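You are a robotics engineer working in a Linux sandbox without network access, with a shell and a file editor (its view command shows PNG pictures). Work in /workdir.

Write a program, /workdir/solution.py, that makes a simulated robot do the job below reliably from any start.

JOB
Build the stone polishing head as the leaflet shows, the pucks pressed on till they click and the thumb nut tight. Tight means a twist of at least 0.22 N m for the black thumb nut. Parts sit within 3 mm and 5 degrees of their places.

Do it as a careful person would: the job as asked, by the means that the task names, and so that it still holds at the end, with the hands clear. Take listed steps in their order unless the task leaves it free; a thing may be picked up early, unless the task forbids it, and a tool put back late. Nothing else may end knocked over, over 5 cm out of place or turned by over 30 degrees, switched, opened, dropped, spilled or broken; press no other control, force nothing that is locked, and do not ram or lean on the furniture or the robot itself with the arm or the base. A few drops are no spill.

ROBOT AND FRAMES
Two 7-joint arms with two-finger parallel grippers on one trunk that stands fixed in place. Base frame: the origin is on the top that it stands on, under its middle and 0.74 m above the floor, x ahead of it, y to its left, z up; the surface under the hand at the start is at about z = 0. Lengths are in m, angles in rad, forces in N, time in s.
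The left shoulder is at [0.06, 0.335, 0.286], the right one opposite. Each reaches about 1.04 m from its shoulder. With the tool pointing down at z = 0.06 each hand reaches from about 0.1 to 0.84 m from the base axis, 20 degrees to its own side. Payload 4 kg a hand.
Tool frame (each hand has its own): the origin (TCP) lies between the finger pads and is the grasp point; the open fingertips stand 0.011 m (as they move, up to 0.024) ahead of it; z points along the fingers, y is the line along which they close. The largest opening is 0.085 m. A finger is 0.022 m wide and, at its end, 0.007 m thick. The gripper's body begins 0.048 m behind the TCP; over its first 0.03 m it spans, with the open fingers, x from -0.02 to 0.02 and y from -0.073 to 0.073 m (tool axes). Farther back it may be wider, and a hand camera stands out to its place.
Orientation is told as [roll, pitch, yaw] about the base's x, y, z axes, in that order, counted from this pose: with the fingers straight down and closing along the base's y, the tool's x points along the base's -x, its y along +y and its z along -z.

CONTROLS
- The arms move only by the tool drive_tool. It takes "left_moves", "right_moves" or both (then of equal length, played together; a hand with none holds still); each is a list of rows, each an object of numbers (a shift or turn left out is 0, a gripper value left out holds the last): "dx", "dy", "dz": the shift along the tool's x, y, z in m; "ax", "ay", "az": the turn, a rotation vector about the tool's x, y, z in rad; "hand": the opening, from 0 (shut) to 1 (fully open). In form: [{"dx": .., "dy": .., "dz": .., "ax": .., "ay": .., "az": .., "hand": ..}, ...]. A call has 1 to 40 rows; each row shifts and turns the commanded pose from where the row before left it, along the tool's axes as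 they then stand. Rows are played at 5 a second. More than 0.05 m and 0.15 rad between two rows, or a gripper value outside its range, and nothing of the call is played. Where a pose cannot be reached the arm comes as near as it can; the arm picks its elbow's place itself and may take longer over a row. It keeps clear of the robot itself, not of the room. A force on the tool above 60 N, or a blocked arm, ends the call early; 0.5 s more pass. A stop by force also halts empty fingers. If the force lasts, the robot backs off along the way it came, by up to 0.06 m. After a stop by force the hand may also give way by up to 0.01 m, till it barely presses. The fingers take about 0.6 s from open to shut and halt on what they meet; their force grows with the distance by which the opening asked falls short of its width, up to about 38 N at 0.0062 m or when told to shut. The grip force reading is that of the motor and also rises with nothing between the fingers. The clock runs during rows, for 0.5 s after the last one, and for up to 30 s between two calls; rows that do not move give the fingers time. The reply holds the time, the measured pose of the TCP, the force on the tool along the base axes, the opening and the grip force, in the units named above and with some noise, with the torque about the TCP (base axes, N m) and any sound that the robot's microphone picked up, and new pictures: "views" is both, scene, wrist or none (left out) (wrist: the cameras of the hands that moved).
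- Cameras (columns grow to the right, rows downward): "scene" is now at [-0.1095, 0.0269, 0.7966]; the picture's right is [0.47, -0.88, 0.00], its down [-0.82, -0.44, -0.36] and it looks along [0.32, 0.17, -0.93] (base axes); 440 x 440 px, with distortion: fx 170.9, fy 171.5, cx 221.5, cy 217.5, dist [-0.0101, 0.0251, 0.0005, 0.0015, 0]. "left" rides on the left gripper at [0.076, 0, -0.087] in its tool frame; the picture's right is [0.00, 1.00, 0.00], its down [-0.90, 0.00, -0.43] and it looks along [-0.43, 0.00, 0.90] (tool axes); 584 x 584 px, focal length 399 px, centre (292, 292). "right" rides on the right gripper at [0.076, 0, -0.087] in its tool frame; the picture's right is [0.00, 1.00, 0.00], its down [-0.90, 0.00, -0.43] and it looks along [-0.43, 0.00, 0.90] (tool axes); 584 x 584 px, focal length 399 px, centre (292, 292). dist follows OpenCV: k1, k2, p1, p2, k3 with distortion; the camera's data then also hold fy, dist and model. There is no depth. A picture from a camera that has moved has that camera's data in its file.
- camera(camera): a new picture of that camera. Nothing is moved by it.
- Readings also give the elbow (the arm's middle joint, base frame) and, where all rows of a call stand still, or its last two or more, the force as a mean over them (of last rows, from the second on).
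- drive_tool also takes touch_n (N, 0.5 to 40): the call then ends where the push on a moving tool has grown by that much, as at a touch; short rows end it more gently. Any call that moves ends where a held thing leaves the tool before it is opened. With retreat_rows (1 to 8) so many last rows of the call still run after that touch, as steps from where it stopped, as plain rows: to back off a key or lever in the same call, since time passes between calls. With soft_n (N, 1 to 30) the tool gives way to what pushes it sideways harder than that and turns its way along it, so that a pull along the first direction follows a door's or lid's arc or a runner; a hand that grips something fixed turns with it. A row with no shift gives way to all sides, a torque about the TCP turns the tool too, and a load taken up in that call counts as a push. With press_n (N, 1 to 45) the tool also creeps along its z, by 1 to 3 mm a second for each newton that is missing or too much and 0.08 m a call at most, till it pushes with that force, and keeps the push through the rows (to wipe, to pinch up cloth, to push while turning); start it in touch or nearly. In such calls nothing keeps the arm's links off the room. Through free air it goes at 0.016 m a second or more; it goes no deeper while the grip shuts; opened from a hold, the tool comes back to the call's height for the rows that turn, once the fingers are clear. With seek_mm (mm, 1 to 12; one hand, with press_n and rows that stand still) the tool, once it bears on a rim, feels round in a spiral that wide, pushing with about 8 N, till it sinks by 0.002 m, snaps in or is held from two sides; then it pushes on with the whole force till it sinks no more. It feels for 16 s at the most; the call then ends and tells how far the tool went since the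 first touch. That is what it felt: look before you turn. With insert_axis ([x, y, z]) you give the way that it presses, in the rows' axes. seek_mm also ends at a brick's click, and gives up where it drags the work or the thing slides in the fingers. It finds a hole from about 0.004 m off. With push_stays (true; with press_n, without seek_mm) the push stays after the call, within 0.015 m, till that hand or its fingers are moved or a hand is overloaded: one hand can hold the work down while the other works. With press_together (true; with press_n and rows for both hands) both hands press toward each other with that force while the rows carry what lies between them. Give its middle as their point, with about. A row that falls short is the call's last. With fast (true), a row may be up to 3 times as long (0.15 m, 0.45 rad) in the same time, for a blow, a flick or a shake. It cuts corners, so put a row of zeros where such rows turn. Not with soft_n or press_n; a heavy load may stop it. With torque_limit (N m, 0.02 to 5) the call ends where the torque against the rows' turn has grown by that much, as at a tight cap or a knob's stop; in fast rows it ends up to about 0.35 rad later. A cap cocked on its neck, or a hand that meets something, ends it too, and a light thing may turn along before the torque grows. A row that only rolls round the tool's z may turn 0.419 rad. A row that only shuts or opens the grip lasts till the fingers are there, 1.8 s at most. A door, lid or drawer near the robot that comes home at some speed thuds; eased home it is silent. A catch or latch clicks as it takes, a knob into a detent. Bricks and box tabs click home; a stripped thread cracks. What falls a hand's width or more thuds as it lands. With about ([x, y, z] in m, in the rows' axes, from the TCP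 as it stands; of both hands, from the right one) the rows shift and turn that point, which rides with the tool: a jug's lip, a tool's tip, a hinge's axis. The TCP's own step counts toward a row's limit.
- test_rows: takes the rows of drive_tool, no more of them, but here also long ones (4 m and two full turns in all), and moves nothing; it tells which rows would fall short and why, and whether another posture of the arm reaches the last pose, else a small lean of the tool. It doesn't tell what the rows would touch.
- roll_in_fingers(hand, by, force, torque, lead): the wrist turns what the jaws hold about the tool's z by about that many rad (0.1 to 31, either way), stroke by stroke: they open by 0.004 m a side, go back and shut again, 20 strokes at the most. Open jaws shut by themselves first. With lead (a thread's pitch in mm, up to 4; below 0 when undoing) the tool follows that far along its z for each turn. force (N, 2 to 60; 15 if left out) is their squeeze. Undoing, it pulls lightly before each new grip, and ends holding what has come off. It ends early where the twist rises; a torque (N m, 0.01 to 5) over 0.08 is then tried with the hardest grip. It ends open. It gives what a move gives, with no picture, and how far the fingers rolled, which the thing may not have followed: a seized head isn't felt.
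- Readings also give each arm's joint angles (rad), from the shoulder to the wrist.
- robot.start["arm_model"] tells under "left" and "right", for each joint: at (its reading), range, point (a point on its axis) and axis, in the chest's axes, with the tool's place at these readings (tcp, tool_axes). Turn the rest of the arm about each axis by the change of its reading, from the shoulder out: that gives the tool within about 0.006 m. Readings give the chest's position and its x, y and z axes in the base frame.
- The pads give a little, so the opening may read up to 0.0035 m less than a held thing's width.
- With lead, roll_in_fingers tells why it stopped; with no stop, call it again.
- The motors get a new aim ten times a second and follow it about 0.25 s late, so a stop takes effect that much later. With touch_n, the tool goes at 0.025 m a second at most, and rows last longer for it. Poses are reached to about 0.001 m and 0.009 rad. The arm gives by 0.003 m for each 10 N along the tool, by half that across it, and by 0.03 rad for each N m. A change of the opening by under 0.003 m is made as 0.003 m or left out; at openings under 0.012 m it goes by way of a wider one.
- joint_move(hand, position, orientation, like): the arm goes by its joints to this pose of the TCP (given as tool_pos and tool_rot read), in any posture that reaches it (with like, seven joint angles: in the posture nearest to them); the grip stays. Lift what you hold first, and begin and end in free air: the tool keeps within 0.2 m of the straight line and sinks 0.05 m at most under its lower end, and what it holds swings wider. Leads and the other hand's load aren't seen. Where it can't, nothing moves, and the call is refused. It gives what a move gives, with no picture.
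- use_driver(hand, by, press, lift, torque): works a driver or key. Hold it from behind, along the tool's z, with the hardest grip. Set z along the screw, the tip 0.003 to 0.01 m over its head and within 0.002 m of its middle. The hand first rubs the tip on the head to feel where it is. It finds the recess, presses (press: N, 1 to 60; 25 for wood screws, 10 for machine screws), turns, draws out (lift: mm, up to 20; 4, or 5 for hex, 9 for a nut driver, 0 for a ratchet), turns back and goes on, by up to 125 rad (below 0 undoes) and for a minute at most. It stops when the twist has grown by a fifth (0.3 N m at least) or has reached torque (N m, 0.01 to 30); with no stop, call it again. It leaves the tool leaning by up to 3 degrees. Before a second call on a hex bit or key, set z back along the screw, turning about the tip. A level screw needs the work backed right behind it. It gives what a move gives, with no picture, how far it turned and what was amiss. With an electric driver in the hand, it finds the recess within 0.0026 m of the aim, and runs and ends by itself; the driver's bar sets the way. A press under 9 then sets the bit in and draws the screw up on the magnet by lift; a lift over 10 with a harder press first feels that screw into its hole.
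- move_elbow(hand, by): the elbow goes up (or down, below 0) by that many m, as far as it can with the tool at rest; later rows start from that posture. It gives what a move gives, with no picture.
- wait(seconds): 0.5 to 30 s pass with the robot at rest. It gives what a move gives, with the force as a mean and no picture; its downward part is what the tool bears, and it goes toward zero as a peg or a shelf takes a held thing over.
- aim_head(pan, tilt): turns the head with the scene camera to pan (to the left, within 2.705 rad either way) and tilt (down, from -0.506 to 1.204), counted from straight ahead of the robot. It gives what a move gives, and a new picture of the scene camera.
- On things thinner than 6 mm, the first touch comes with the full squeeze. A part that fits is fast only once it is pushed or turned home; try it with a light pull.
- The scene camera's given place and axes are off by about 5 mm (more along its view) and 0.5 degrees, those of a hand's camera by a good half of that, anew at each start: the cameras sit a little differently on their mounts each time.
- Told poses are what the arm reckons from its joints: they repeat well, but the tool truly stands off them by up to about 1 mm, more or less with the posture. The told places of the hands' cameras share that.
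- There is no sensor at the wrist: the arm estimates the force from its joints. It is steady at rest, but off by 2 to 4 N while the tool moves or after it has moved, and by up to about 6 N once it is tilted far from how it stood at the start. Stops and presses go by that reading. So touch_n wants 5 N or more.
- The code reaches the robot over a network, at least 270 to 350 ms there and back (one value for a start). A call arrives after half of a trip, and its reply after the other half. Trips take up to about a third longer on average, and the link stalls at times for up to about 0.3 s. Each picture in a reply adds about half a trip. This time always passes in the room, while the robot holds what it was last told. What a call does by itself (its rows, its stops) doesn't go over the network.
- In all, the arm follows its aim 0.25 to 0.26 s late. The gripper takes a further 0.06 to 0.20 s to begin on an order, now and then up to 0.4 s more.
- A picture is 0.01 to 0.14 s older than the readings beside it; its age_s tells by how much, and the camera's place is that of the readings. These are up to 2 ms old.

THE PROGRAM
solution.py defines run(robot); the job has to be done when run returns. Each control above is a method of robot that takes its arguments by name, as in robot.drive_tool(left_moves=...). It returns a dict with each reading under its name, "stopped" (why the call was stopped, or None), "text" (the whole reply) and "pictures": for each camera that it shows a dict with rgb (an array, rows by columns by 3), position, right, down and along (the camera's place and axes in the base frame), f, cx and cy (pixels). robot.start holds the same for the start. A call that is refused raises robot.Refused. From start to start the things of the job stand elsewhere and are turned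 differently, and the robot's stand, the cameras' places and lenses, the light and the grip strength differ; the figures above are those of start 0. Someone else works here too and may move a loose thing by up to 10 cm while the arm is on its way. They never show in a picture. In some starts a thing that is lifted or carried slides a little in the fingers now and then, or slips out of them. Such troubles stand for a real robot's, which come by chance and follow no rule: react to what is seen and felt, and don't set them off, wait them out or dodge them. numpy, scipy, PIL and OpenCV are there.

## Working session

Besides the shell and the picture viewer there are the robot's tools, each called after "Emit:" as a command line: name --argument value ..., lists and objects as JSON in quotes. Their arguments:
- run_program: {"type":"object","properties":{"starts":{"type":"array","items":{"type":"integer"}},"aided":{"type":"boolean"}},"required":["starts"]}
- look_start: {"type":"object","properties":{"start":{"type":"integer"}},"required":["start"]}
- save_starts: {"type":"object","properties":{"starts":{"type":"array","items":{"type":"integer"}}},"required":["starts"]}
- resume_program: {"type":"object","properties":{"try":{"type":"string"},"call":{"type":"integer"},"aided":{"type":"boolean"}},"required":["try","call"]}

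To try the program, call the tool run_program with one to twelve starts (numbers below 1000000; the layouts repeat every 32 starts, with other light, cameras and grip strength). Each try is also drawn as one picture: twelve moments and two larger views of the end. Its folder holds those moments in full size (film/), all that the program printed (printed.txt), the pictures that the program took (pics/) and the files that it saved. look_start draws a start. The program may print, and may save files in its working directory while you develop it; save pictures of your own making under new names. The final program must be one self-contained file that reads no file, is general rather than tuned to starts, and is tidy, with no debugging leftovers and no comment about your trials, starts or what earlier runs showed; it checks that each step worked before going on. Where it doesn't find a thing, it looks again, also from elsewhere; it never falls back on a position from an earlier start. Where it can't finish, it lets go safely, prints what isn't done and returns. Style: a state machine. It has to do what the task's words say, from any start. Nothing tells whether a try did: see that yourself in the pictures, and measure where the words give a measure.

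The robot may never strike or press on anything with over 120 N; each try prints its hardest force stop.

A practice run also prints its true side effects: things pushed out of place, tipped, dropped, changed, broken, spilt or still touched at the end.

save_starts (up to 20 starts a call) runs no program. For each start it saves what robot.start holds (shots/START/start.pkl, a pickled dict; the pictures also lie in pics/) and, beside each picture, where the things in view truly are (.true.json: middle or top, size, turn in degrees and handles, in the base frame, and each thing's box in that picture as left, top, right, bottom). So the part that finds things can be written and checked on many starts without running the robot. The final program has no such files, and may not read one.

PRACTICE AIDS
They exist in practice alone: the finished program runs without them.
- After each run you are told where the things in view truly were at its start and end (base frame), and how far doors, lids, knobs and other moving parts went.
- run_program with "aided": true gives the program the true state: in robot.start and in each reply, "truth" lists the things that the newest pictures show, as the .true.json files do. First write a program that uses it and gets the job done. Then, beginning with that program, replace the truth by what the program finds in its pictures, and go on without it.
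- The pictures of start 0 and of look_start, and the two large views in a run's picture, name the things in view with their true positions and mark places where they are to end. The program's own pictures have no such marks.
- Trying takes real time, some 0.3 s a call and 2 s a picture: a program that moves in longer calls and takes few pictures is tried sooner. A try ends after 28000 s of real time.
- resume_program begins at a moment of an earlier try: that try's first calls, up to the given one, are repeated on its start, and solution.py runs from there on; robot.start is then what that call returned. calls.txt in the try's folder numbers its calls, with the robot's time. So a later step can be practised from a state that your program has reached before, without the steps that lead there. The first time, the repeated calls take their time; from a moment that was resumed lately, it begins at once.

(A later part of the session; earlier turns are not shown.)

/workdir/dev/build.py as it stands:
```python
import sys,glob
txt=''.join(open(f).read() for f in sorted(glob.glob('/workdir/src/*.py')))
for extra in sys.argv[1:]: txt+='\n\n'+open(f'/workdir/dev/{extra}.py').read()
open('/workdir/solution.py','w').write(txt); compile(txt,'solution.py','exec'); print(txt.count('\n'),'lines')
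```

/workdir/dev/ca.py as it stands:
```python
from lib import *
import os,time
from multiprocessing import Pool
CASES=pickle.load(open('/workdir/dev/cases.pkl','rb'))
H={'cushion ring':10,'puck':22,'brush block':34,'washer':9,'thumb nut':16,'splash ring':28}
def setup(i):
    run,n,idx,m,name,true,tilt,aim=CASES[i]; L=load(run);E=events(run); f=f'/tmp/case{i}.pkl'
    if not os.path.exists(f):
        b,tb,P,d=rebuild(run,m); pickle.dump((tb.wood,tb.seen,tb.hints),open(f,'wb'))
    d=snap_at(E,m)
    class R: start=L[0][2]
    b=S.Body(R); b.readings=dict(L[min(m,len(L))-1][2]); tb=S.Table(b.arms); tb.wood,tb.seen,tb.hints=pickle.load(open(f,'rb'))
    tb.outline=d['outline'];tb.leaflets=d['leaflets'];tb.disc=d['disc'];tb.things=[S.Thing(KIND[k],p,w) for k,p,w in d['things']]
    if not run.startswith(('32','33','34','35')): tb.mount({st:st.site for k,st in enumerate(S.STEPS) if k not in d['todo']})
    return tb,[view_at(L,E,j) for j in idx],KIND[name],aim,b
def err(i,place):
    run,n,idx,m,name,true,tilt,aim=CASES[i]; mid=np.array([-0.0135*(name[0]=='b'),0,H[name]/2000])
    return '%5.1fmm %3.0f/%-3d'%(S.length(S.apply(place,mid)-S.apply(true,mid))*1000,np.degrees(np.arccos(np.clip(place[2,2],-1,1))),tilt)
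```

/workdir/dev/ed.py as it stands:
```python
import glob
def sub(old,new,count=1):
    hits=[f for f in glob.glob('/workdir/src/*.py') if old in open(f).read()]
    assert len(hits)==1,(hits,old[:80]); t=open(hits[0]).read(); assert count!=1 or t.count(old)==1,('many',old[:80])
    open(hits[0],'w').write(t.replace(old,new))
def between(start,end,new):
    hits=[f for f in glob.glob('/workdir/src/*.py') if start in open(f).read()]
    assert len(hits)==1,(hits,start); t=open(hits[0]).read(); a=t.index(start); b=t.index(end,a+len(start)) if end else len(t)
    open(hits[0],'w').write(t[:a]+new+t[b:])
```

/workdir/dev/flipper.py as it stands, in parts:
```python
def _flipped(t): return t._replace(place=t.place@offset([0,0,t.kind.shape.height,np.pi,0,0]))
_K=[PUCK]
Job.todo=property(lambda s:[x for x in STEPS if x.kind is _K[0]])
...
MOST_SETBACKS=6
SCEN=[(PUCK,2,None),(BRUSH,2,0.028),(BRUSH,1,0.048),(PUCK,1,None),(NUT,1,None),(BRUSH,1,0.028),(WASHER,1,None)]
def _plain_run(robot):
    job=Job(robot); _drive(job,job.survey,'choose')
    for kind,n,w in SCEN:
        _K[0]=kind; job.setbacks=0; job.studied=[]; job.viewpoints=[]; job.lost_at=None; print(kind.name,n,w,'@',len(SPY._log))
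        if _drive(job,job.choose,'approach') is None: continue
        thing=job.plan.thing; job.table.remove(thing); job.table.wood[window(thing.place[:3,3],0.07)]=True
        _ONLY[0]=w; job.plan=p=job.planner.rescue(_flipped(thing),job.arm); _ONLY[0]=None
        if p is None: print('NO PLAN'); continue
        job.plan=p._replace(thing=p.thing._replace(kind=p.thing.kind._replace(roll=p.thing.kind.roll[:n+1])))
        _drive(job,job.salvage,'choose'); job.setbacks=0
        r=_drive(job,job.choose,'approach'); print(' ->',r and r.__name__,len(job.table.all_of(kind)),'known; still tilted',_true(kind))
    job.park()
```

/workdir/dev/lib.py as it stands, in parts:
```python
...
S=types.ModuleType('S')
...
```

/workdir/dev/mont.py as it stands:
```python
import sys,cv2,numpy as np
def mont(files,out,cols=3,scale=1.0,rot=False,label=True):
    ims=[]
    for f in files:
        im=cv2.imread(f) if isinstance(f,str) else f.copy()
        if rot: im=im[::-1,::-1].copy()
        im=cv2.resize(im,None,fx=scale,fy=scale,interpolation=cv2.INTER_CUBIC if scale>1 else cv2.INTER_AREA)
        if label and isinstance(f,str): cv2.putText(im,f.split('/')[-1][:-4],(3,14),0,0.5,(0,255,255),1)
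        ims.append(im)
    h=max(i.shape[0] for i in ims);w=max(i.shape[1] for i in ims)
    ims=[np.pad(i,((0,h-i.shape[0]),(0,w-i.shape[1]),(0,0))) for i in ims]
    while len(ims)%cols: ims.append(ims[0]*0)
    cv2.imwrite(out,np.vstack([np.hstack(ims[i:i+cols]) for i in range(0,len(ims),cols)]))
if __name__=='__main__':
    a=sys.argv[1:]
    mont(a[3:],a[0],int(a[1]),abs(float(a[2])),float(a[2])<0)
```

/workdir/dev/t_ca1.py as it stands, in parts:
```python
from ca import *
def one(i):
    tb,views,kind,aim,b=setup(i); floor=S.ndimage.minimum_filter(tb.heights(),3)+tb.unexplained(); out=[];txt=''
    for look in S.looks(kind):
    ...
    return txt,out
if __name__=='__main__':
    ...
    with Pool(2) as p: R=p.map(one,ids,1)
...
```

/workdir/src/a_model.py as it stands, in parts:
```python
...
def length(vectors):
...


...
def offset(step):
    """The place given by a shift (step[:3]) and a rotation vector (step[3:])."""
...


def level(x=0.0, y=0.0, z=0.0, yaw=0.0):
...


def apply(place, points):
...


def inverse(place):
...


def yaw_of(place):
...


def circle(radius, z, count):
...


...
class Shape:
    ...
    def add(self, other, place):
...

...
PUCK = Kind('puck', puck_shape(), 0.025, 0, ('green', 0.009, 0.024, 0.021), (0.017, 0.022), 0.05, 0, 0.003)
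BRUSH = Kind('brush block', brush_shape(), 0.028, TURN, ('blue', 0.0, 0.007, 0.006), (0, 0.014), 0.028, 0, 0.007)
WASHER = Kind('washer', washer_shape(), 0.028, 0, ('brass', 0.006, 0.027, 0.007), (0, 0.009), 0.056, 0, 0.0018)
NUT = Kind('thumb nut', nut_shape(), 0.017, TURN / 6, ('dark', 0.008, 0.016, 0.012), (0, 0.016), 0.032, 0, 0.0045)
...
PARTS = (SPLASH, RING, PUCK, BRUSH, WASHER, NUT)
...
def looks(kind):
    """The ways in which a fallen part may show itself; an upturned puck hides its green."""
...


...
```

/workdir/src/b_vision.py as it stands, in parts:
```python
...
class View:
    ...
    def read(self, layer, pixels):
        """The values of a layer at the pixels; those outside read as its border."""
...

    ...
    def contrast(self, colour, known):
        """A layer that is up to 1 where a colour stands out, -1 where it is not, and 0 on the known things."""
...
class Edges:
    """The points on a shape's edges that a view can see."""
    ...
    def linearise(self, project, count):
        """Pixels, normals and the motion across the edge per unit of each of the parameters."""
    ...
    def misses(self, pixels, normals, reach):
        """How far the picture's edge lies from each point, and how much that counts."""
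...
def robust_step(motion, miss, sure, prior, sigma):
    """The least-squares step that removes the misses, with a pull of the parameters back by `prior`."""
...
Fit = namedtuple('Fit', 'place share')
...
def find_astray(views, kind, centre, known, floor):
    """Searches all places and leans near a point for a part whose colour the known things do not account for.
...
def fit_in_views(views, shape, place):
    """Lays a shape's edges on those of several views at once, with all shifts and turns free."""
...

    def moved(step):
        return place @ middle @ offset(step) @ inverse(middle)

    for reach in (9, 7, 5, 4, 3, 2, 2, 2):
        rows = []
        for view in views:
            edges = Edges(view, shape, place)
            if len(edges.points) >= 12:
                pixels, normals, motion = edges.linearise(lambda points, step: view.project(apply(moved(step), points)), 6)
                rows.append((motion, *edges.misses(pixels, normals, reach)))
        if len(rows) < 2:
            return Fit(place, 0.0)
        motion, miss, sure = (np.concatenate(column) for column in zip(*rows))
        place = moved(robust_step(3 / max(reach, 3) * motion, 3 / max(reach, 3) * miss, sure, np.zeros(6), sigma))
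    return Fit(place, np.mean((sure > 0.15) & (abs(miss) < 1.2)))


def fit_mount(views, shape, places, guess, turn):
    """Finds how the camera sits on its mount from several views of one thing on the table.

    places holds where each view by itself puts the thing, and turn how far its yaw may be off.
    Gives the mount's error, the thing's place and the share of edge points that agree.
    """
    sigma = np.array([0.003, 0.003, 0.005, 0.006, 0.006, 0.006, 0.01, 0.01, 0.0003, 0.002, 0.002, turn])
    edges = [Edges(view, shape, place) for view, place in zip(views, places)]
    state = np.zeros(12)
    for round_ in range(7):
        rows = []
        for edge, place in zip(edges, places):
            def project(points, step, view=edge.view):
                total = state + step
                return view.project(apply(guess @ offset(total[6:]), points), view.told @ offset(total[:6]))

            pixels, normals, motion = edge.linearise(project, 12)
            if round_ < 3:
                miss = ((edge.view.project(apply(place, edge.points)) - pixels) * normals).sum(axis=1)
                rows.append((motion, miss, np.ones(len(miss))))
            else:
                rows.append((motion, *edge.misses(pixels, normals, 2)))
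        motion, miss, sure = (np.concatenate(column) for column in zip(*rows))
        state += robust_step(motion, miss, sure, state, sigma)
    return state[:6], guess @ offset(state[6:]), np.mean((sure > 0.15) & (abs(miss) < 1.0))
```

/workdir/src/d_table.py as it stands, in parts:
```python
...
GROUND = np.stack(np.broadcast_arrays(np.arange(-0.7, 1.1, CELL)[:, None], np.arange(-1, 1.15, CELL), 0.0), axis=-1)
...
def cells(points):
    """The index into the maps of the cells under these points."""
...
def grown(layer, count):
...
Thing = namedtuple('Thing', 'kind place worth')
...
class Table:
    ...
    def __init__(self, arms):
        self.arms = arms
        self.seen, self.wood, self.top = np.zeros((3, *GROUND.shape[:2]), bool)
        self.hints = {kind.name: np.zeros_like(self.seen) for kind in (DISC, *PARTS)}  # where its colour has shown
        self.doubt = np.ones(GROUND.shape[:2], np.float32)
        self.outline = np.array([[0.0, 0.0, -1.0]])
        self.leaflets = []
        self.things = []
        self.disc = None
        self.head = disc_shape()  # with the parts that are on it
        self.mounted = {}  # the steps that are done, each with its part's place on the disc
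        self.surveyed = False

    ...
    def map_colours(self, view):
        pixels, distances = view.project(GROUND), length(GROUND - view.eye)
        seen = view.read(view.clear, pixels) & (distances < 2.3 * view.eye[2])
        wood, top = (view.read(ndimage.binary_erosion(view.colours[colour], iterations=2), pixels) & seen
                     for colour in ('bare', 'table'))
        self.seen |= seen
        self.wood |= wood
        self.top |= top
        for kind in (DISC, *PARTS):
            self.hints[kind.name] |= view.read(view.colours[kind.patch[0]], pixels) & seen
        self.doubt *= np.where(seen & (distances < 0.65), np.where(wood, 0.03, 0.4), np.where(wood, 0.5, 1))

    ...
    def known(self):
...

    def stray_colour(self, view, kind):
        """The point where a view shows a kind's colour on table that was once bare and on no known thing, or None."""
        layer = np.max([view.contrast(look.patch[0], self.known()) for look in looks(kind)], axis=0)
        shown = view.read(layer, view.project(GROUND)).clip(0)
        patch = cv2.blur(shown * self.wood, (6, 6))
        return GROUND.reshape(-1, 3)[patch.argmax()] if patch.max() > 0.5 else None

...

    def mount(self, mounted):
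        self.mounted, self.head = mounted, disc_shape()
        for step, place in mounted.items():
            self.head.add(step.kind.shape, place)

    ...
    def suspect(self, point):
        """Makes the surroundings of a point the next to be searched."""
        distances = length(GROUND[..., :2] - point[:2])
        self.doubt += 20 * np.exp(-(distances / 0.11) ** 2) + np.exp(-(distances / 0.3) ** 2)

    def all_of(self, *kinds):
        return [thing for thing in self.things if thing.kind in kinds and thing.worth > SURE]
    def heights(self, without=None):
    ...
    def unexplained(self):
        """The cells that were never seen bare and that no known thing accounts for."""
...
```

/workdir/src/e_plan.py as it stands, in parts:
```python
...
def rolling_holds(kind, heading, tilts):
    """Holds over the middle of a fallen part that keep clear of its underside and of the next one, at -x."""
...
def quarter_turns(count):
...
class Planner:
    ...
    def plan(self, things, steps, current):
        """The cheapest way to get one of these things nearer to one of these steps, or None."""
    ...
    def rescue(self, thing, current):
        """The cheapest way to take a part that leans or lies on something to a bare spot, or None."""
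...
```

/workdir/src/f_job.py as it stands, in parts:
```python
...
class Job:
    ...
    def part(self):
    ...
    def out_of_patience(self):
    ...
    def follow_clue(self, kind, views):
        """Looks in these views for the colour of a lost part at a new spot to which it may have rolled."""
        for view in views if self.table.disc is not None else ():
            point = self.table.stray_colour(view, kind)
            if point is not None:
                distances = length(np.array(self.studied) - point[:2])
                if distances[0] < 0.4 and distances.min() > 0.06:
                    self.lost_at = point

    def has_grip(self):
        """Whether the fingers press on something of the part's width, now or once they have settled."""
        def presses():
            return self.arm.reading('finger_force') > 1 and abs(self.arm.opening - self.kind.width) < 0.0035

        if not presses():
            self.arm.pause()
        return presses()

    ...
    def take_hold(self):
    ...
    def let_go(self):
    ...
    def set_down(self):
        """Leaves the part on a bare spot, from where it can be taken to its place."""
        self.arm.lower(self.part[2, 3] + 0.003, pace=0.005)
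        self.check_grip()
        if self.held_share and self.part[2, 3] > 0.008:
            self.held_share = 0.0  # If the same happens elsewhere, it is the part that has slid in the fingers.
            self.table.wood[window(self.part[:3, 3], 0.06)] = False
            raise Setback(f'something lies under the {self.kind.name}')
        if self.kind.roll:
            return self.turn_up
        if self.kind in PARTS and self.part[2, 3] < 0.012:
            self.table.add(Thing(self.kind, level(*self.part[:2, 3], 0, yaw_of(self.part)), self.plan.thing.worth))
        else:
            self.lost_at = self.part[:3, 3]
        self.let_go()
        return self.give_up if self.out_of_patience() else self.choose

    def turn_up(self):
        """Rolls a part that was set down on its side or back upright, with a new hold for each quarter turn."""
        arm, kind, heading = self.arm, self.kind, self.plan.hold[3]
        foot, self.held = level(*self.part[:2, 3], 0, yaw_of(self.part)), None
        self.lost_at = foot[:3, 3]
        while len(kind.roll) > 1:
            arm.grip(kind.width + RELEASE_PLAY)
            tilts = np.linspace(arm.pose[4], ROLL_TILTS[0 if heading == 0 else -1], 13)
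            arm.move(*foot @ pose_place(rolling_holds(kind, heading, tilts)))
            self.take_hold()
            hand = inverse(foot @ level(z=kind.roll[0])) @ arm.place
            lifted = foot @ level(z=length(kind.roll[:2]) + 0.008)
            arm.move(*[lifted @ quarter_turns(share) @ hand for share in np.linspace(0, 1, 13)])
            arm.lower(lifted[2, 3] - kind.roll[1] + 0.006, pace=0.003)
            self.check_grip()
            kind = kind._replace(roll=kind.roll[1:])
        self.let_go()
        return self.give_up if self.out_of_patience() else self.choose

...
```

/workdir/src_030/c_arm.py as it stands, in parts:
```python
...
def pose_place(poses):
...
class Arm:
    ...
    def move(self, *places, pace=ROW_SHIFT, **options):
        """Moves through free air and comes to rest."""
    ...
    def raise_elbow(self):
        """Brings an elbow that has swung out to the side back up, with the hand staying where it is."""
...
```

```bash
cd /workdir; cat dev/lib.py; cat dev/mkcases.py; nproc; cd dev; time python3 t_ca1.py
```

```text
import glob,sys,types,pickle,json
import numpy as np,cv2
S=types.ModuleType('S')
for f in sorted(glob.glob('/workdir/src/*.py')): exec(compile(open(f).read(),f,'exec'),S.__dict__)
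sys.path.insert(0,'/workdir/dev')
from mont import mont
np.set_printoptions(suppress=True,precision=4,linewidth=170)
def tool(r,h): return S.make_place(r[h+'_tool_pos'],S.Rotation.from_euler('xyz',r[h+'_tool_rot']).as_matrix()@np.diag([-1.,1,-1]))
def mkview(p,r,h,tone=None,mount=np.zeros(6),margin=14):
    v=S.View(p,S.wood_tone([p]) if tone is None else tone,mount)
    if h!='scene': v.clear=v.without(tool(r,h),S.finger_pieces(r[h+'_grip_width']),margin)
    return v
def draw(v,items,scale=1.0,crop=None,mask=True,gamma=0.75):
    im=(255*(v.rgb[...,::-1]/255)**gamma).astype('u1').copy()
    if mask: im[cv2.morphologyEx(v.clear.astype('u1'),cv2.MORPH_GRADIENT,np.ones((2,2)))>0]=(255,0,255)
    im=cv2.resize(im,None,fx=scale,fy=scale,interpolation=cv2.INTER_CUBIC)
    for k,(sh,pl) in enumerate(items):
        e=S.Edges(v,sh,pl)
        for u in v.project(S.apply(pl,e.points)): cv2.circle(im,tuple(np.round(((u+.5)*scale-.5)*16).astype(int)),int(9*scale**.5),[(0,255,255),(255,255,0),(0,0,255)][k%3],-1,cv2.LINE_AA,shift=4)
    if crop is not None:
        c=v.project(crop[0]);im=cv2.getRectSubPix(im,(int(crop[1]*scale),)*2,(float(c[0]*scale),float(c[1]*scale)))
    return im[::-1,::-1].copy()
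NAMES={'red cushion ring':'RING','green polishing puck':'PUCK','blue brush block':'BRUSH','brass clamp washer':'WASHER','black thumb nut':'NUT','yellow splash ring':'SPLASH','drive disc':'DISC'}
def truth(things):
    out=[]
    for t in things:
        if t['name'] in NAMES:
            k=getattr(S,NAMES[t['name']]);y=np.radians(t['yaw']);pl=S.level(*t['centre'][:2],t['foot_top_z'][0],y)
            if k is S.BRUSH: pl=pl@S.level(0.0135)
            if k is S.DISC: pl=pl@S.level(yaw=np.pi/2)
            out.append((k,pl))
    return out
def rdir(run):
    a,_,b=str(run).partition(':'); return glob.glob(f'/workdir/runs/{int(a):03d}_start{b or "*"}')[0]
def load(run):
    d=rdir(run); log=pickle.load(open(d+'/log.pkl','rb'))
    files={h:sorted(glob.glob(d+f'/pics/*_{h}.png')) for h in ('left','right','scene')}; n={h:0 for h in files}; cur={}; out=[]
    for name,kw,c in log:
        for h,p in c['pictures'].items():
            p['file']=files[h][n[h]] if n[h]<len(files[h]) else None; n[h]+=1
        cur={**cur,**c}; out.append((name,kw,cur))
    return out
def pic(r,h):
    p=dict(r['pictures'][h]); p['rgb']=cv2.imread(p['file'])[...,::-1].copy(); return p
def events(run):
    return pickle.load(open(rdir(run)+'/ev.pkl','rb'))
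KIND={k.name:k for k in (S.DISC,)+S.PARTS}
def tr(r):
    t=r.get('truth') or []
    return t['things'] if isinstance(t,dict) else t
def snap_at(E,n):
    return [e for e in E if e[0]=='state' and e[1]<=n][-1][3]
def view_at(L,E,i,mount=None,tone=None):
    """the view of the call with index i (0-based in the log)"""
    r=L[i][2]; h=list(r['pictures'])[0]; later=[e[3] for e in E if e[0]=='state' and e[3]['tones'][h] is not None]
    d=snap_at(E,i); m=d['mounts'][h] if mount is None else mount
    return mkview(pic(r,h),r,h,later[0]['tones'][h] if later else None,m,4 if np.any(m) else 16)
def pics(L,a=1,b=10**6): return [i for i in range(a,min(b,len(L))) if L[i][2]['pictures']]
def true_places(r):
    """(kind, place, tilt_deg) for the truth of one reply; the tilt's direction is unknown"""
    out=[]
    for t in tr(r):
        if t['name'] in NAMES:
            k=getattr(S,NAMES[t['name']]); H={'RING':10,'PUCK':22,'BRUSH':34,'WASHER':9,'NUT':16,'SPLASH':28,'DISC':43}[NAMES[t['name']]]/1000
            pl=S.level(*t['centre'][:2],(t['foot_top_z'][0]+t['foot_top_z'][1])/2-H/2,np.radians(t['yaw']))
            if k is S.BRUSH: pl=pl@S.level(0.0135)
            if k is S.DISC: pl=pl@S.level(yaw=np.pi/2)
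            out.append((k,pl,t['tilt']))
    return out
def rebuild(run,n):
    """Body, Table, Planner as they stood at call n of a run (the wood map is rebuilt from its pictures)"""
    L=load(run);E=events(run);d=snap_at(E,n)
    class R: start=L[0][2]
    b=S.Body(R); b.readings=dict(L[min(n,len(L))-1][2]); tb=S.Table(b.arms); ST=[e for e in E if e[0]=='state']
    for a in b.arms: a.tone=d['tones'][a.name]; a.mount=d['mounts'][a.name]; a.calibrated=bool(np.any(a.mount))
    for i in pics(L,1,n):
        st=[e for e in ST if e[1]<=i][-1][2]
        if st in('survey','search','approach'):
            r=L[i][2];h=list(r['pictures'])[0];a=b.arms[h=='right']; p=pic(r,h); tb.map_colours(b.mask(S.View(p,S.wood_tone([p])),r) if h=='scene' else a.view(p,r))
    tb.outline=d['outline'];tb.leaflets=d['leaflets'];tb.disc=d['disc'];tb.things=[S.Thing(KIND[k],p,w) for k,p,w in d['things']]
    tb.mount({st:st.site for k,st in enumerate(S.STEPS) if k not in d['todo']})
    return b,tb,S.Planner(tb),d
from drops import *
import os
from multiprocessing import Pool
def one(run):
    out=[]
    try: L,E,C=cases(run)
    except Exception as e: return out
    for n,idx,nxt,kind,d in C:
        if len(idx)<2 or d['disc'] is None: continue
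        if nxt[2] not in('salvage',) and len(idx)<3: continue
        T=[(p,t) for i in idx for k,p,t in true_places(L[i][2]) if k is kind]
        if not T: continue
        sites=[d['disc']@S.STEPS[k].site for k in range(12) if k not in d['todo']]
        known=[p for k,p,w in nxt[3]['things'] if k==kind.name and w>S.SURE]
        T=[(p,t) for p,t in T if t>3 or all(S.length(p[:3,3]-s[:3,3])>0.006 for s in sites+known)]
        if not T: continue
        v=view_at(L,E,idx[0]); aim=v.eye+v.place[:3,2]*(v.eye[2]-0.04)/-v.place[2,2]
        T.sort(key=lambda x:S.length(x[0][:2,3]-aim[:2]))
        out.append((run,n,idx,nxt[1],kind.name,T[0][0],T[0][1],aim))
    return out
if __name__=='__main__':
    runs=[f"{int(os.path.basename(d)[:3])}:{d.split('start')[1]}" for d in sorted(glob.glob('/workdir/runs/*')) if os.path.exists(d+'/ev.pkl') and int(os.path.basename(d)[:3])>=16]
    with Pool(2) as p: R=sum(p.map(one,runs,1),[])
    pickle.dump(R,open('cases.pkl','wb'))
    for i,r in enumerate(R): print(i,r[0],r[1],len(r[2]),r[4][:7],r[5][:3,3].round(3),r[6],'off %.2f'%S.length(r[5][:2,3]-r[7][:2]))
2

 0 17:15 cushio red    col  0.84   1.8mm   3/0   edge 0.85   0.9mm   1/0  
 1 17:15 cushio red    col  0.79   1.5mm  13/12  edge 0.85   1.0mm  12/12 
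 2 17:15 puck   green  col  0.84   1.6mm  30/30  edge 0.62   1.2mm  26/30 
 2 17:15 puck   steel  col  0.02 229.5mm 126/30  edge 0.00 229.5mm 126/30 
 3 17:15 puck   green  col  0.79   1.3mm  32/31  edge 0.76   1.1mm  31/31 
 3 17:15 puck   steel  col  0.09 254.9mm  60/31  edge 0.00 254.9mm  60/31 
 4 17:15 thumb  dark   col  0.86   1.9mm  16/14  edge 0.83   1.2mm  16/14 
 5 17:15 splash brass  col  0.61   0.7mm  15/15  edge 0.66   0.8mm  15/15 
 6 17:20 cushio red    col  0.92   0.6mm  30/37  edge 0.91   0.3mm  36/37 
 7 17:20 cushio red    col  0.92   0.7mm   7/11  edge 0.86   1.0mm  10/11 
 8 17:20 cushio red    col  0.81   0.5mm   9/10  edge 0.87   0.2mm   9/10 
 9 17:20 puck   green  col  0.79   1.1mm  29/29  edge 0.81   0.5mm  29/29 
 9 17:20 puck   steel  col  0.37 205.9mm 100/29  edge 0.26 208.9mm  97/29 
10 17:20 puck   green  col  0.53   1.0mm   2/0   edge 0.69   1.1mm   1/0  
10 17:20 puck   steel  col  0.01 183.2mm  87/0   edge 0.06 177.5mm  89/0  
11 17:20 brush  blue   col  0.68   2.3mm  18/13  edge 0.79   2.1mm  18/13 
12 17:20 thumb  dark   col  0.84   1.3mm  31/36  edge 0.73   0.3mm  37/36 
13 17:29 cushio red    col  0.94   0.8mm  26/29  edge 0.89   1.5mm  29/29 
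14 17:29 puck   green  col  0.71   0.9mm   8/9   edge 0.70   0.8mm   9/9  
14 17:29 puck   steel  col  0.20 209.7mm 101/9   edge 0.25 206.4mm  86/9  
15 17:29 brush  blue   col  0.62   0.5mm 168/180 edge 0.89   2.7mm 176/180
16 17:29 brush  blue   col  0.58  72.7mm 159/22  edge 0.92  71.9mm 176/22 
17 17:8  puck   green  col  0.59   2.5mm   6/0   edge 0.74   1.0mm   1/0  
17 17:8  puck   steel  col  0.06 293.3mm  86/0   edge 0.00 293.3mm  86/0  
18 17:8  brush  blue   col  0.34   2.7mm   5/4   edge 0.74   0.9mm   5/4  
19 17:8  washer brass  col  0.84   1.5mm  28/25  edge 0.80   0.6mm  26/25 
20 17:8  washer brass  col  0.76   1.6mm  32/34  edge 0.84   1.2mm  35/34 
21 20:51 cushio red    col  0.08   3.8mm  73/42  edge 0.28   4.5mm  72/42 
22 20:51 cushio red    col  0.06  54.6mm  90/90  edge 0.00  54.6mm  90/90 
23 20:75 cushio red    col  0.04 115.5mm  40/0   edge 0.00 115.5mm  40/0  
24 20:92 splash brass  col  0.36   4.4mm   3/0   edge 0.73   0.9mm   0/0  
25 32:10 brush  blue   col  0.17  20.9mm  87/92  edge 0.60  19.5mm  85/92 
26 32:17 brush  blue   col  0.18  26.2mm  83/92  edge 0.32  25.8mm  86/92 
27 33:10 brush  blue   col  0.79   5.7mm 152/180 edge 0.90   1.5mm 179/180
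28 33:10 puck   green  col  0.85   1.3mm  90/90  edge 0.84   1.2mm  90/90 
28 33:10 puck   steel  col  0.45   7.9mm 106/90  edge 0.32   4.0mm 114/90 
29 33:4  puck   green  col  0.27 175.7mm  25/180 edge 0.37 178.9mm  26/180
29 33:4  puck   steel  col  0.90   1.1mm 176/180 edge 0.73   2.3mm 178/180
30 33:4  puck   green  col  0.29 183.6mm  39/180 edge 0.24 183.3mm  40/180
30 33:4  puck   steel  col  0.17   4.6mm 178/180 edge 0.83   3.9mm 179/180
31 33:4  puck   green  col  0.40 184.0mm  46/180 edge 0.25 184.0mm  44/180
31 33:4  puck   steel  col  0.16   1.5mm 179/180 edge 0.00   4.7mm 179/180
35 33:4  puck   green  col  0.58 249.6mm  60/180 edge 0.26 249.9mm  62/180
35 33:4  puck   steel  col  0.39 218.2mm 119/180 edge 0.22 221.4mm 120/180
36 33:4  brush  blue   col  0.47   3.1mm  87/92  edge 0.86   1.9mm  93/92 
37 33:4  puck   green  col  0.16 174.0mm   6/180 edge 0.35 173.9mm  30/180
37 33:4  puck   steel  col  0.90   1.1mm 177/180 edge 0.66   2.3mm 178/180
38 33:4  puck   green  col  0.54 178.7mm  20/180 edge 0.23 178.6mm  29/180
38 33:4  puck   steel  col  0.55 206.6mm 120/180 edge 0.28 209.2mm 116/180
40 33:4  puck   green  col  0.50 244.2mm  41/180 edge 0.20 242.5mm  40/180
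40 33:4  puck   steel  col  0.61 210.6mm 117/180 edge 0.21 209.8mm 111/180
43 33:4  puck   green  col  0.45 272.5mm  84/180 edge 0.31 273.0mm  83/180
43 33:4  puck   steel  col  0.65 349.7mm 109/180 edge 0.28 350.5mm 106/180
44 33:4  thumb  dark   col  0.69   4.0mm  84/90  edge 0.76   1.0mm  91/90 
45 33:4  brush  blue   col  0.41 126.4mm  92/92  edge 0.82 124.3mm  89/92 
46 33:4  brush  blue   col  0.31  96.1mm  63/92  edge 0.35 101.2mm  63/92 
47 33:4  washer brass  col  0.80   0.2mm  89/90  edge 0.89   1.5mm  90/90 
real	3m26.957s
user	5m44.581s
sys	0m46.749s
```

```bash
cd /workdir/dev; cat > e1.py <<'EOF'
from ed import *
between('''    def stray_colour(self, view, kind):''','''    def mount(self, mounted):''','''    def stray_colour(self, views, kind):
        """The points where these views show a kind's colour on table that was once bare and may now be covered."""
        shown = np.max([view.read(view.contrast(look.patch[0], self.known()), view.project(GROUND))
                        for view in views for look in looks(kind)], axis=0)
        covered = self.wood & ~ndimage.binary_erosion(self.vacant, iterations=4)
        return GROUND[cv2.blur(shown.clip(0) * covered, (6, 6)) > 0.5]

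    def astray(self, views, kind, centre):
        """A part of this kind that the views show leaning or lying on something near a point, or None."""
        if len(views) < 2 or self.disc is None:
            return None
        floor = ndimage.minimum_filter(self.heights(), 3) + self.unexplained()  # What lay there all along is not ours.
        for look in looks(kind):
            share, place = find_astray(views, look, centre, self.known(), lambda points: floor[cells(points)])
            found = fit_in_views(views, kind.shape, place)
            if share > 0.15 and found.share > 0.5:
                return Thing(kind, found.place, 1.0)
        return None

''')
sub('''        self.hints = {kind.name''','''        self.vacant = np.zeros_like(self.wood)  # seen bare since a thing last went missing
        self.hints = {kind.name''')
sub('''        self.wood |= wood
''','''        self.wood |= wood
        self.vacant |= wood
''')
sub('''        self.doubt += 20 * np.exp(-(distances / 0.11) ** 2) + np.exp(-(distances / 0.3) ** 2)
''','''        self.doubt += 20 * np.exp(-(distances / 0.11) ** 2) + np.exp(-(distances / 0.3) ** 2)
        self.vacant[:] = False
''')
between('''        for view in views if self.table.disc is not None else ():''','''    def has_grip(self):''','''        if views and self.table.disc is not None:
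            points = self.table.stray_colour(views, kind)
            distances = length(points[:, None, :2] - self.studied)
            remoteness = np.where(distances.min(axis=1) > 0.06, distances[:, 0], np.inf)
            if remoteness.min(initial=np.inf) < 0.4:
                self.lost_at = points[remoteness.argmin()]

''')
between('''        if self.kind.roll:
            return self.turn_up''','''        self.let_go()
        return self.give_up if self.out_of_patience() else self.choose

    def turn_up''','''        grounded = self.part[2, 3] < 0.012
        if grounded and self.kind.roll:
            return self.turn_up
        if grounded and self.kind in PARTS:
            self.table.add(Thing(self.kind, level(*self.part[:2, 3], 0, yaw_of(self.part)), self.plan.thing.worth))
        else:
            self.lost_at = self.part[:3, 3]
''')
sub('''            arm.move(*foot @ pose_place(rolling_holds(kind, heading, tilts)))
            self.take_hold()''','''            arm.move(*foot @ pose_place(rolling_holds(kind, heading, tilts)), touch_n=15)
            arm.raise_elbow()
            self.take_hold()''')
sub('''            arm.move(*[lifted @ quarter_turns(share) @ hand for share in np.linspace(0, 1, 13)])''',
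    '''            arm.move(*[lifted @ quarter_turns(share) @ hand for share in np.linspace(0, 1, 13)], touch_n=15)''')
between('''    def moved(step):
        return place @ middle''','''def fit_mount(''','''    def moved(step):
        return place @ middle @ offset(step) @ inverse(middle)

    def rows_of(edges, reach):
        def project(points, step):
            return edges.view.project(apply(moved(step), points))

        pixels, normals, motion = edges.linearise(project, 6)
        return (motion, *edges.misses(pixels, normals, reach))

    for reach in (9, 7, 5, 4, 3, 2, 2, 2):
        seen = [edges for edges in (Edges(view, shape, place) for view in views) if len(edges.points) >= 12]
        if len(seen) < 2:
            return Fit(place, 0.0)
        motion, miss, sure = (np.concatenate(column) for column in zip(*[rows_of(edges, reach) for edges in seen]))
        slack = max(reach / 3, 1)
        place = moved(robust_step(motion / slack, miss / slack, sure, np.zeros(6), sigma))
    return Fit(place, np.mean((sure > 0.15) & (abs(miss) < 1.2)))


''')
EOF
python3 e1.py; cat > t_clue.py <<'EOF'
from ca import *
def one(i):
    tb,views,kind,aim,b=setup(i); true=CASES[i][5]
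    out=''
    for mode in (0,1):
        if mode:
            for v in views: tb.map_colours(v)
        P=tb.stray_colour(views,kind); P=P[S.length(P[:,:2]-aim[:2])<0.4]
        m=np.zeros(S.GROUND.shape[:2],bool); m[S.cells(P)]=True
        lab,n=S.ndimage.label(S.ndimage.binary_dilation(m,iterations=8)); d=[]
        for k in range(1,n+1):
            q=S.GROUND[(lab==k)&m]; d.append('%d(%d)'%(S.length(q[:,:2]-true[:2,3]).min()*1000,len(q)))
        out+=' | '+' '.join(d)
    return f'{i} {CASES[i][0]} {kind.name[:6]} {CASES[i][6]}'+out
if __name__=='__main__':
    with Pool(2) as p: print('\n'.join(p.map(one,[i for i in range(len(CASES))],1)))
EOF
time python3 t_clue.py
```

```text
0 17:15 cushio 0 | 24(56) | 
1 17:15 cushio 12 |  | 
2 17:15 puck 30 | 262(14) | 262(14)
3 17:15 puck 31 | 303(15) | 303(15)
4 17:15 thumb  14 | 0(164) | 0(158)
5 17:15 splash 15 | 90(2940) | 140(31) 97(1693) 95(45)
6 17:20 cushio 37 | 13(75) | 13(74)
7 17:20 cushio 11 |  | 
8 17:20 cushio 10 |  | 
9 17:20 puck 29 | 1(401) 231(1) 276(5) | 1(326) 231(1) 276(5)
10 17:20 puck 0 | 38(34) | 
11 17:20 brush  13 | 20(17) | 20(6)
12 17:20 thumb  36 |  | 
13 17:29 cushio 29 |  | 
14 17:29 puck 9 | 325(26) | 325(26)
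15 17:29 brush  180 | 1(425) | 1(416)
16 17:29 brush  22 | 11(515) | 11(515)
17 17:8 puck 0 | 16(188) | 16(103)
18 17:8 brush  4 |  | 
19 17:8 washer 25 | 1(297) | 1(290)
20 17:8 washer 34 |  | 
21 20:51 cushio 42 |  | 
22 20:51 cushio 90 | 0(49) | 0(49)
23 20:75 cushio 0 |  | 
24 20:92 splash 0 | 110(1302) | 110(459) 111(372)
25 32:10 brush  92 | 0(270) | 0(128)
26 32:17 brush  92 | 2(365) | 2(94)
27 33:10 brush  180 | 0(580) | 0(504)
28 33:10 puck 90 | 0(450) | 0(256)
29 33:4 puck 180 | 185(15) 129(39) 196(9) 1(508) | 185(15) 129(39) 196(9) 1(505)
30 33:4 puck 180 | 372(153) 107(132) 297(3) 1(335) | 372(153) 107(133) 297(3) 1(335)
31 33:4 puck 180 | 380(147) 107(119) 1(324) | 380(138) 107(121) 1(324)
32 33:4 puck 180 | 420(5) 409(452) 160(26) 107(92) 295(6) 1(234) | 420(5) 409(452) 107(122) 295(6) 1(234)
33 33:4 puck 180 | 421(2) 405(406) 160(27) 107(93) 295(6) 1(243) | 421(2) 405(406) 107(125) 295(6) 1(243)
34 33:4 puck 180 | 342(180) 373(511) 99(262) 8(339) | 342(182) 368(523) 108(335) 8(339)
35 33:4 puck 180 | 421(3) 405(350) 351(24) 179(499) 110(453) 1(326) | 421(3) 391(380) 351(24) 179(506) 110(510) 1(326)
36 33:4 brush  92 | 0(332) 175(132) | 0(194) 175(132)
37 33:4 puck 180 | 170(82) 1(497) 156(103) 61(290) | 170(82) 1(472) 156(103) 61(288)
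38 33:4 puck 180 | 320(302) 360(173) 150(719) 86(595) 1(331) 69(236) | 320(302) 360(173) 306(1) 93(1517) 1(331) 69(236)
39 33:4 puck 180 | 379(59) 342(28) 151(673) 92(462) 1(121) 69(157) | 369(89) 342(28) 92(1277) 1(121) 69(157)
40 33:4 puck 180 | 388(215) 157(954) 86(575) 389(2) 71(130) | 374(214) 157(821) 86(762) 331(154) 71(130)
41 33:4 puck 180 | 171(336) 161(859) | 171(336) 161(810)
42 33:4 puck 180 | 68(1908) 167(397) | 68(2255)
43 33:4 puck 180 | 328(103) 346(2) 571(72) 168(398) 67(1562) 13(275) 68(177) | 328(103) 346(2) 571(72) 68(2163) 13(275) 68(177)
44 33:4 thumb  90 | 220(332) 1(158) | 220(332) 1(147)
45 33:4 brush  92 | 118(191) 11(168) | 118(191) 8(71)
46 33:4 brush  92 | 26(29) | 26(29)
47 33:4 washer 90 | 1(360) | 1(236)
real	1m11.317s
user	2m9.028s
sys	0m6.102s
```

```bash
cd /workdir/dev; cat > t1.py <<'EOF'
from ca import *
ims=[]
for i in (29,30):
    tb,views,kind,aim,b=setup(i)
    for v in views: tb.map_colours(v)
    P=tb.stray_colour(views,kind)
    for v in views:
        im=v.rgb[...,::-1].astype('u1').copy()
        for u in v.project(P[::3]): cv2.circle(im,tuple(np.round(u).astype(int)),1,(255,0,255),-1)
        ims.append(cv2.resize(im[::-1,::-1],(400,400)))
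while len(ims)%4: ims.append(ims[0]*0)
cv2.imwrite('a.png',np.vstack([np.hstack(ims[k:k+4]) for k in range(0,len(ims),4)]))
EOF
python3 t1.py
```

```text
(no output)
```

View /workdir/dev/a.png

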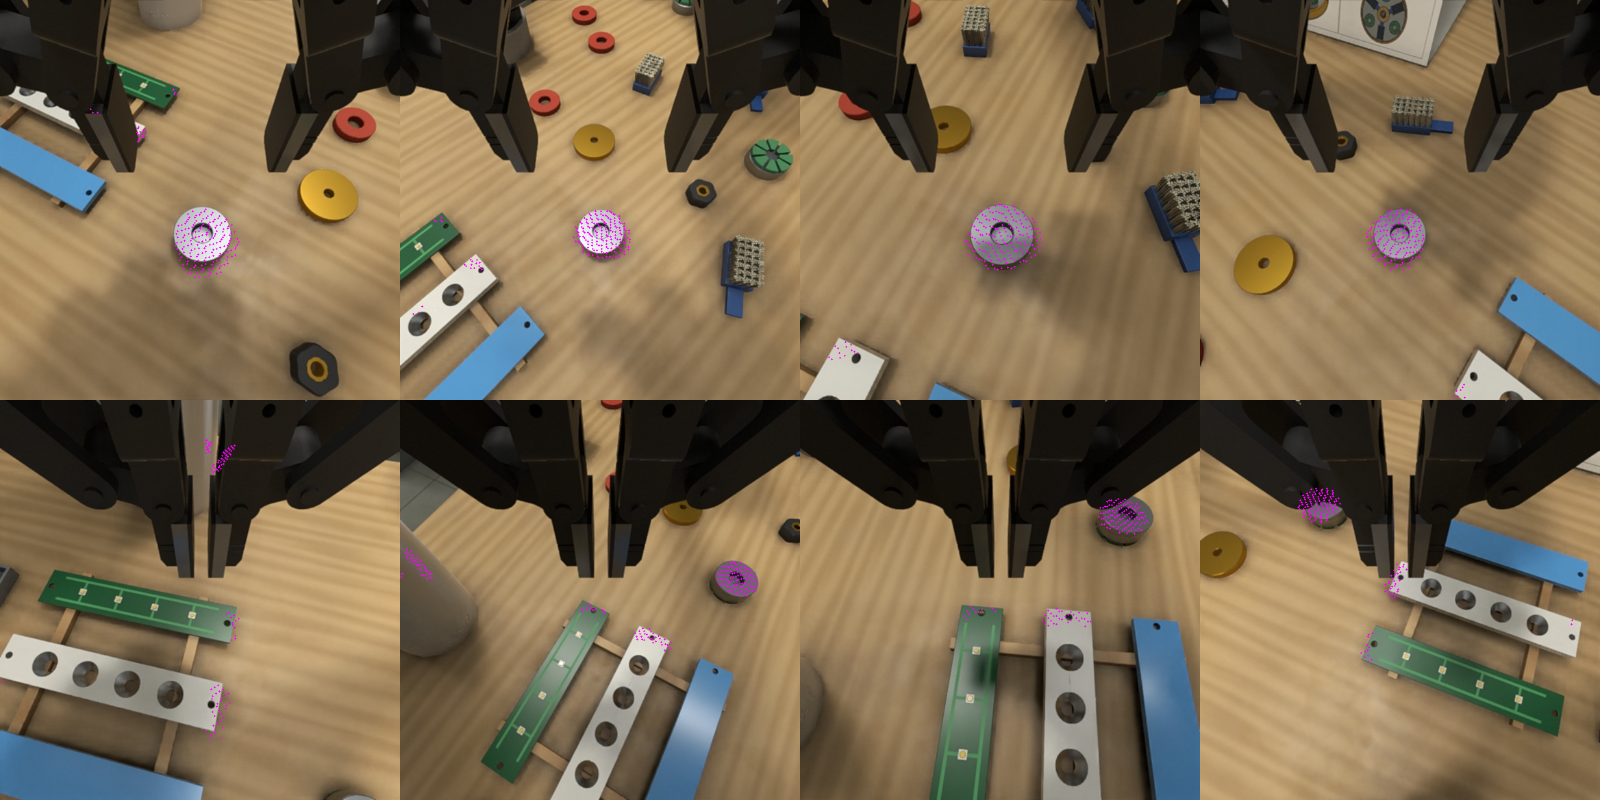

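```bash
cd /workdir/dev; cat > e1.py <<'EOF'
from ed import *
sub('''        self.vacant = np.zeros_like(self.wood)  # seen bare since a thing last went missing
''','')
sub('''        self.vacant |= wood
''','')
sub('''        self.vacant[:] = False
''','')
between('''    def stray_colour(self, views, kind):''','''    def astray(self''','''    def stray_colour(self, views, kind):
        """The points where these views show a kind's colour on no known thing and on open table that was once bare."""
        shown = np.max([view.read(view.contrast(look.patch[0], self.known()), view.project(GROUND))
                        for view in views for look in looks(kind)], axis=0)
        crowded = grown((self.unexplained() | (self.heights() > 0.06)).astype(np.uint8), 12)
        return GROUND[cv2.blur(shown.clip(0) * (self.wood > crowded), (6, 6)) > 0.5]

''')
EOF
python3 e1.py; sed -i 's/for mode in (0,1)/for mode in (1,)/' t_clue.py; time python3 t_clue.py
```

```text
0 17:15 cushio 0 | 24(56)
1 17:15 cushio 12 | 
2 17:15 puck 30 | 
3 17:15 puck 31 | 
4 17:15 thumb  14 | 0(164)
5 17:15 splash 15 | 90(3014)
6 17:20 cushio 37 | 13(75)
7 17:20 cushio 11 | 
8 17:20 cushio 10 | 
9 17:20 puck 29 | 1(401)
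10 17:20 puck 0 | 38(34)
11 17:20 brush  13 | 20(17)
12 17:20 thumb  36 | 
13 17:29 cushio 29 | 
14 17:29 puck 9 | 
15 17:29 brush  180 | 1(425)
16 17:29 brush  22 | 11(515)
17 17:8 puck 0 | 16(188)
18 17:8 brush  4 | 
19 17:8 washer 25 | 1(297)
20 17:8 washer 34 | 
21 20:51 cushio 42 | 
22 20:51 cushio 90 | 0(49)
23 20:75 cushio 0 | 
24 20:92 splash 0 | 110(1352)
25 32:10 brush  92 | 0(270)
26 32:17 brush  92 | 2(354)
27 33:10 brush  180 | 0(580)
28 33:10 puck 90 | 0(450)
29 33:4 puck 180 | 185(15) 1(508)
30 33:4 puck 180 | 399(30) 158(35) 1(335)
31 33:4 puck 180 | 399(31) 158(30) 1(324)
32 33:4 puck 180 | 419(116) 158(30) 1(234)
33 33:4 puck 180 | 438(90) 418(10) 158(31) 1(243)
34 33:4 puck 180 | 374(54) 410(459) 154(76) 8(339)
35 33:4 puck 180 | 419(39) 236(274) 180(66) 1(326)
36 33:4 brush  92 | 0(332)
37 33:4 puck 180 | 1(497) 61(290)
38 33:4 puck 180 | 343(128) 399(92) 146(707) 1(331) 69(236)
39 33:4 puck 180 | 151(570) 1(121) 69(157)
40 33:4 puck 180 | 417(53) 157(405) 86(304) 71(130)
41 33:4 puck 180 | 203(175) 329(5) 201(22)
42 33:4 puck 180 | 167(232) 306(71) 399(452) 164(122)
43 33:4 puck 180 | 168(229) 316(28) 13(275) 171(117) 407(84) 68(177)
44 33:4 thumb  90 | 220(332) 1(158)
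45 33:4 brush  92 | 118(191)
46 33:4 brush  92 | 26(29)
47 33:4 washer 90 | 1(447)
real	0m42.334s
user	1m17.737s
sys	0m3.376s
```

```bash
cd /workdir/dev; python3 - <<'EOF'
t=open('flipper.py').read()
t=t.replace("""_K=[PUCK]""","""def _onside(t): return t._replace(place=t.place@level(z=0.017)@offset([0,0,0,np.pi/2,0,0])@level(z=-0.017))
_K=[PUCK]""")
t=t.replace("job.planner.rescue(_flipped(thing),job.arm)","job.planner.rescue((_onside if w==0.048 else _flipped)(thing),job.arm)")
t=t.replace("if p is None: print('NO PLAN'); continue","if p is None: print('NO PLAN'); job.table.add(thing); continue")
t=t.replace("SCEN=[(PUCK,2,None),(BRUSH,2,0.028),(BRUSH,1,0.048),(PUCK,1,None),(NUT,1,None),(BRUSH,1,0.028),(WASHER,1,None)]",
"SCEN=[(PUCK,2,None),(BRUSH,1,0.048),(BRUSH,2,0.028),(PUCK,1,None),(BRUSH,1,0.028)]")
open('flipper.py','w').write(t)
EOF
cd /workdir; python3 dev/build.py harness flipper
```

```text
2169 lines
```

Emit:
run_program --starts '[4,10]' --aided true

```text
start 4: the program ran to its end; ended at 806 s after 314 calls; force stops 0; side effects: none; picture: runs/034_start4/film.png
truly, at the start (base frame, m): drive disc middle [0.335, 0.373, 0.022], turned 98.0 degrees; red cushion ring middle [0.153, -0.036, 0.005], turned -126.0 degrees; red cushion ring middle [0.045, 0.149, 0.005], turned -92.0 degrees; red cushion ring middle [0.119, 0.117, 0.005], turned 126.0 degrees; blue brush block middle [0.358, 0.196, 0.017], turned 127.0 degrees; blue brush block middle [0.226, 0.114, 0.017], turned -74.0 degrees; blue brush block middle [0.485, -0.059, 0.017], turned 119.0 degrees; brass clamp washer middle [0.253, -0.036, 0.005], turned 143.0 degrees; yellow splash ring middle [0.332, 0.625, 0.014], turned 93.0 degrees; green polishing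 puck middle [0.156, 0.3, 0.011], turned -24.0 degrees; green polishing puck middle [0.433, 0.095, 0.011], turned -108.0 degrees; green polishing puck middle [0.334, 0.102, 0.011], turned -167.0 degrees; black thumb nut middle [0.4, -0.003, 0.008], turned -66.0 degrees; polishing head leaflet middle [0.622, 0.222, 0.133], turned -78.0 degrees; blue lens middle [0.364, -0.325, 0.013], turned -90.0 degrees; white reflector middle [0.292, -0.325, 0.015], turned -90.0 degrees
truly, at the end (base frame, m): drive disc middle [0.335, 0.373, 0.022], turned 98.0 degrees; red cushion ring middle [0.153, -0.036, 0.005], turned -126.0 degrees; red cushion ring middle [0.045, 0.149, 0.005], turned -92.0 degrees; red cushion ring middle [0.119, 0.117, 0.005], turned 126.0 degrees; blue brush block middle [0.358, 0.196, 0.017], turned 127.0 degrees; blue brush block middle [0.554, 0.632, 0.017], turned -123.0 degrees; blue brush block middle [0.486, -0.118, 0.017], turned -150.0 degrees; brass clamp washer middle [0.253, -0.036, 0.005], turned 143.0 degrees; yellow splash ring middle [0.332, 0.625, 0.014], turned 93.0 degrees; green polishing puck middle [0.156, 0.3, 0.011], turned -24.0 degrees; green polishing puck middle [0.433, 0.095, 0.011], turned -108.0 degrees; green polishing puck middle [0.351, -0.127, 0.025], turned 120.0 degrees; black thumb nut middle [0.4, -0.003, 0.008], turned -66.0 degrees
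puck 2 None @ 26
   look green 0.27 tilt 24 [ 0.234 -0.258  0.02 ];   look steel 0.91 tilt 178 [ 0.359 -0.118  0.012]; true [([0.36, -0.118, 0.011], 180)]
   plan left c1.6 0.05 3 tilt -0.04 put [ 0.35  -0.125]
 -> approach 3 known; still tilted []
brush block 1 0.048 @ 107
  turn_up: stopped in row 13 (left hand): the arm was blocked (hand on something outside); the commanded pose is now the measured one
  recover: stopped in row 3 (left hand): the arm was blocked; the commanded pose is now the measured one
 -> approach 3 known; still tilted []
brush block 2 0.028 @ 133
   look blue 0.78 tilt 167 [ 0.506 -0.063  0.017]; true [([0.504, -0.062, 0.017], 180)]
   plan left c1.8 0.028 3 tilt 0.00 put [ 0.5   -0.075]
 -> approach 3 known; still tilted []
puck 1 None @ 208
   look green 0.26 tilt 24 [ 0.235 -0.257  0.02 ];   look steel 0.41 tilt 105 [ 0.343 -0.13   0.024]; true [([0.351, -0.127, 0.025], 90)]
 -> approach 3 known; still tilted [([0.351, -0.127, 0.025], 90)]
brush block 1 0.028 @ 255
   look blue 0.35 tilt 85 [ 0.502 -0.072  0.039]; true [([0.501, -0.074, 0.037], 92)]
   plan left c1.2 0.028 2 tilt 0.06 put [ 0.475 -0.125]
 -> approach 3 known; still tilted []
calls 315 pics 44 cpu 128

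start 10: the program ran to its end; ended at 935 s after 375 calls; force stops 0; side effects: none; picture: runs/034_start10/film.png
truly, at the start (base frame, m): drive disc middle [0.291, 0.55, 0.022], turned -18.0 degrees; red cushion ring middle [0.082, 0.525, 0.005], turned -6.0 degrees; red cushion ring middle [0.29, 0.155, 0.005], turned -86.0 degrees; red cushion ring middle [0.429, 0.23, 0.005], turned -177.0 degrees; blue brush block middle [0.316, 0.334, 0.017], turned 104.0 degrees; blue brush block middle [0.389, 0.326, 0.017], turned -80.0 degrees; blue brush block middle [0.133, 0.237, 0.017], turned -34.0 degrees; brass clamp washer middle [0.332, 0.079, 0.005], turned 4.0 degrees; yellow splash ring middle [0.348, 0.85, 0.014], turned 108.0 degrees; green polishing puck middle [0.224, 0.328, 0.011], turned -180.0 degrees; green polishing puck middle [0.305, 0.225, 0.011], turned -3.0 degrees; green polishing puck middle [0.169, 0.091, 0.011], turned 99.0 degrees; black thumb nut middle [0.15, 0.158, 0.008], turned 169.0 degrees; polishing head leaflet middle [0.557, 0.479, 0.133], turned -90.0 degrees; blue lens middle [0.314, -0.125, 0.013], turned -90.0 degrees; white reflector middle [0.242, -0.125, 0.015], turned -90.0 degrees
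truly, at the end (base frame, m): drive disc middle [0.291, 0.55, 0.022], turned -18.0 degrees; red cushion ring middle [0.29, 0.155, 0.005], turned -86.0 degrees; red cushion ring middle [0.429, 0.23, 0.005], turned -177.0 degrees; blue brush block middle [0.316, 0.334, 0.017], turned 104.0 degrees; blue brush block middle [0.101, 0.826, 0.037], turned -170.0 degrees; blue brush block middle [0.133, 0.237, 0.017], turned -34.0 degrees; brass clamp washer middle [0.332, 0.079, 0.005], turned 4.0 degrees; yellow splash ring middle [0.348, 0.85, 0.014], turned 108.0 degrees; green polishing puck middle [0.224, 0.328, 0.011], turned -180.0 degrees; green polishing puck middle [0.305, 0.225, 0.011], turned -3.0 degrees; green polishing puck middle [0.55, -0.002, 0.011], turned -172.0 degrees; black thumb nut middle [0.15, 0.158, 0.008], turned 169.0 degrees
puck 2 None @ 26
   look green 0.00 tilt 134 [0.496 0.191 0.083];   look steel 0.92 tilt 176 [0.55  0.001 0.011]; true [([0.55, 0.001, 0.011], 180)]
   plan left c1.6 0.05 3 tilt -0.05 put [ 0.55 -0.  ]
 -> approach 3 known; still tilted []
brush block 1 0.048 @ 106
   look blue 0.62 tilt 74 [0.061 0.819 0.018]; true [([0.083, 0.812, 0.014], 92)]
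   plan left c1.2 0.048 2 tilt 0.02 put [0.09  0.798]
  turn_up: the brush block is not between the fingers
   look blue 0.55 tilt 86 [0.13  0.798 0.012]; true [([0.126, 0.816, 0.014], 92)]
   plan left c1.3 0.048 2 tilt -0.00 put [0.103 0.799]
 -> approach 3 known; still tilted []
brush block 2 0.028 @ 202
   look blue 0.79 tilt 157 [0.113 0.832 0.019]; true [([0.114, 0.828, 0.017], 180)]
   plan left c2.0 0.028 3 tilt 0.00 put [0.1   0.825]
 -> approach 3 known; still tilted []
puck 1 None @ 273
   look green 0.80 tilt 90 [ 0.55  -0.001  0.025]; true [([0.551, 0.0, 0.025], 90)]
   plan left c1.3 0.05 2 tilt 0.00 put [0.552 0.002]
 -> approach 3 known; still tilted []
brush block 1 0.028 @ 335
 -> approach 3 known; still tilted [([0.101, 0.826, 0.037], 92)]
calls 376 pics 48 cpu 126
```

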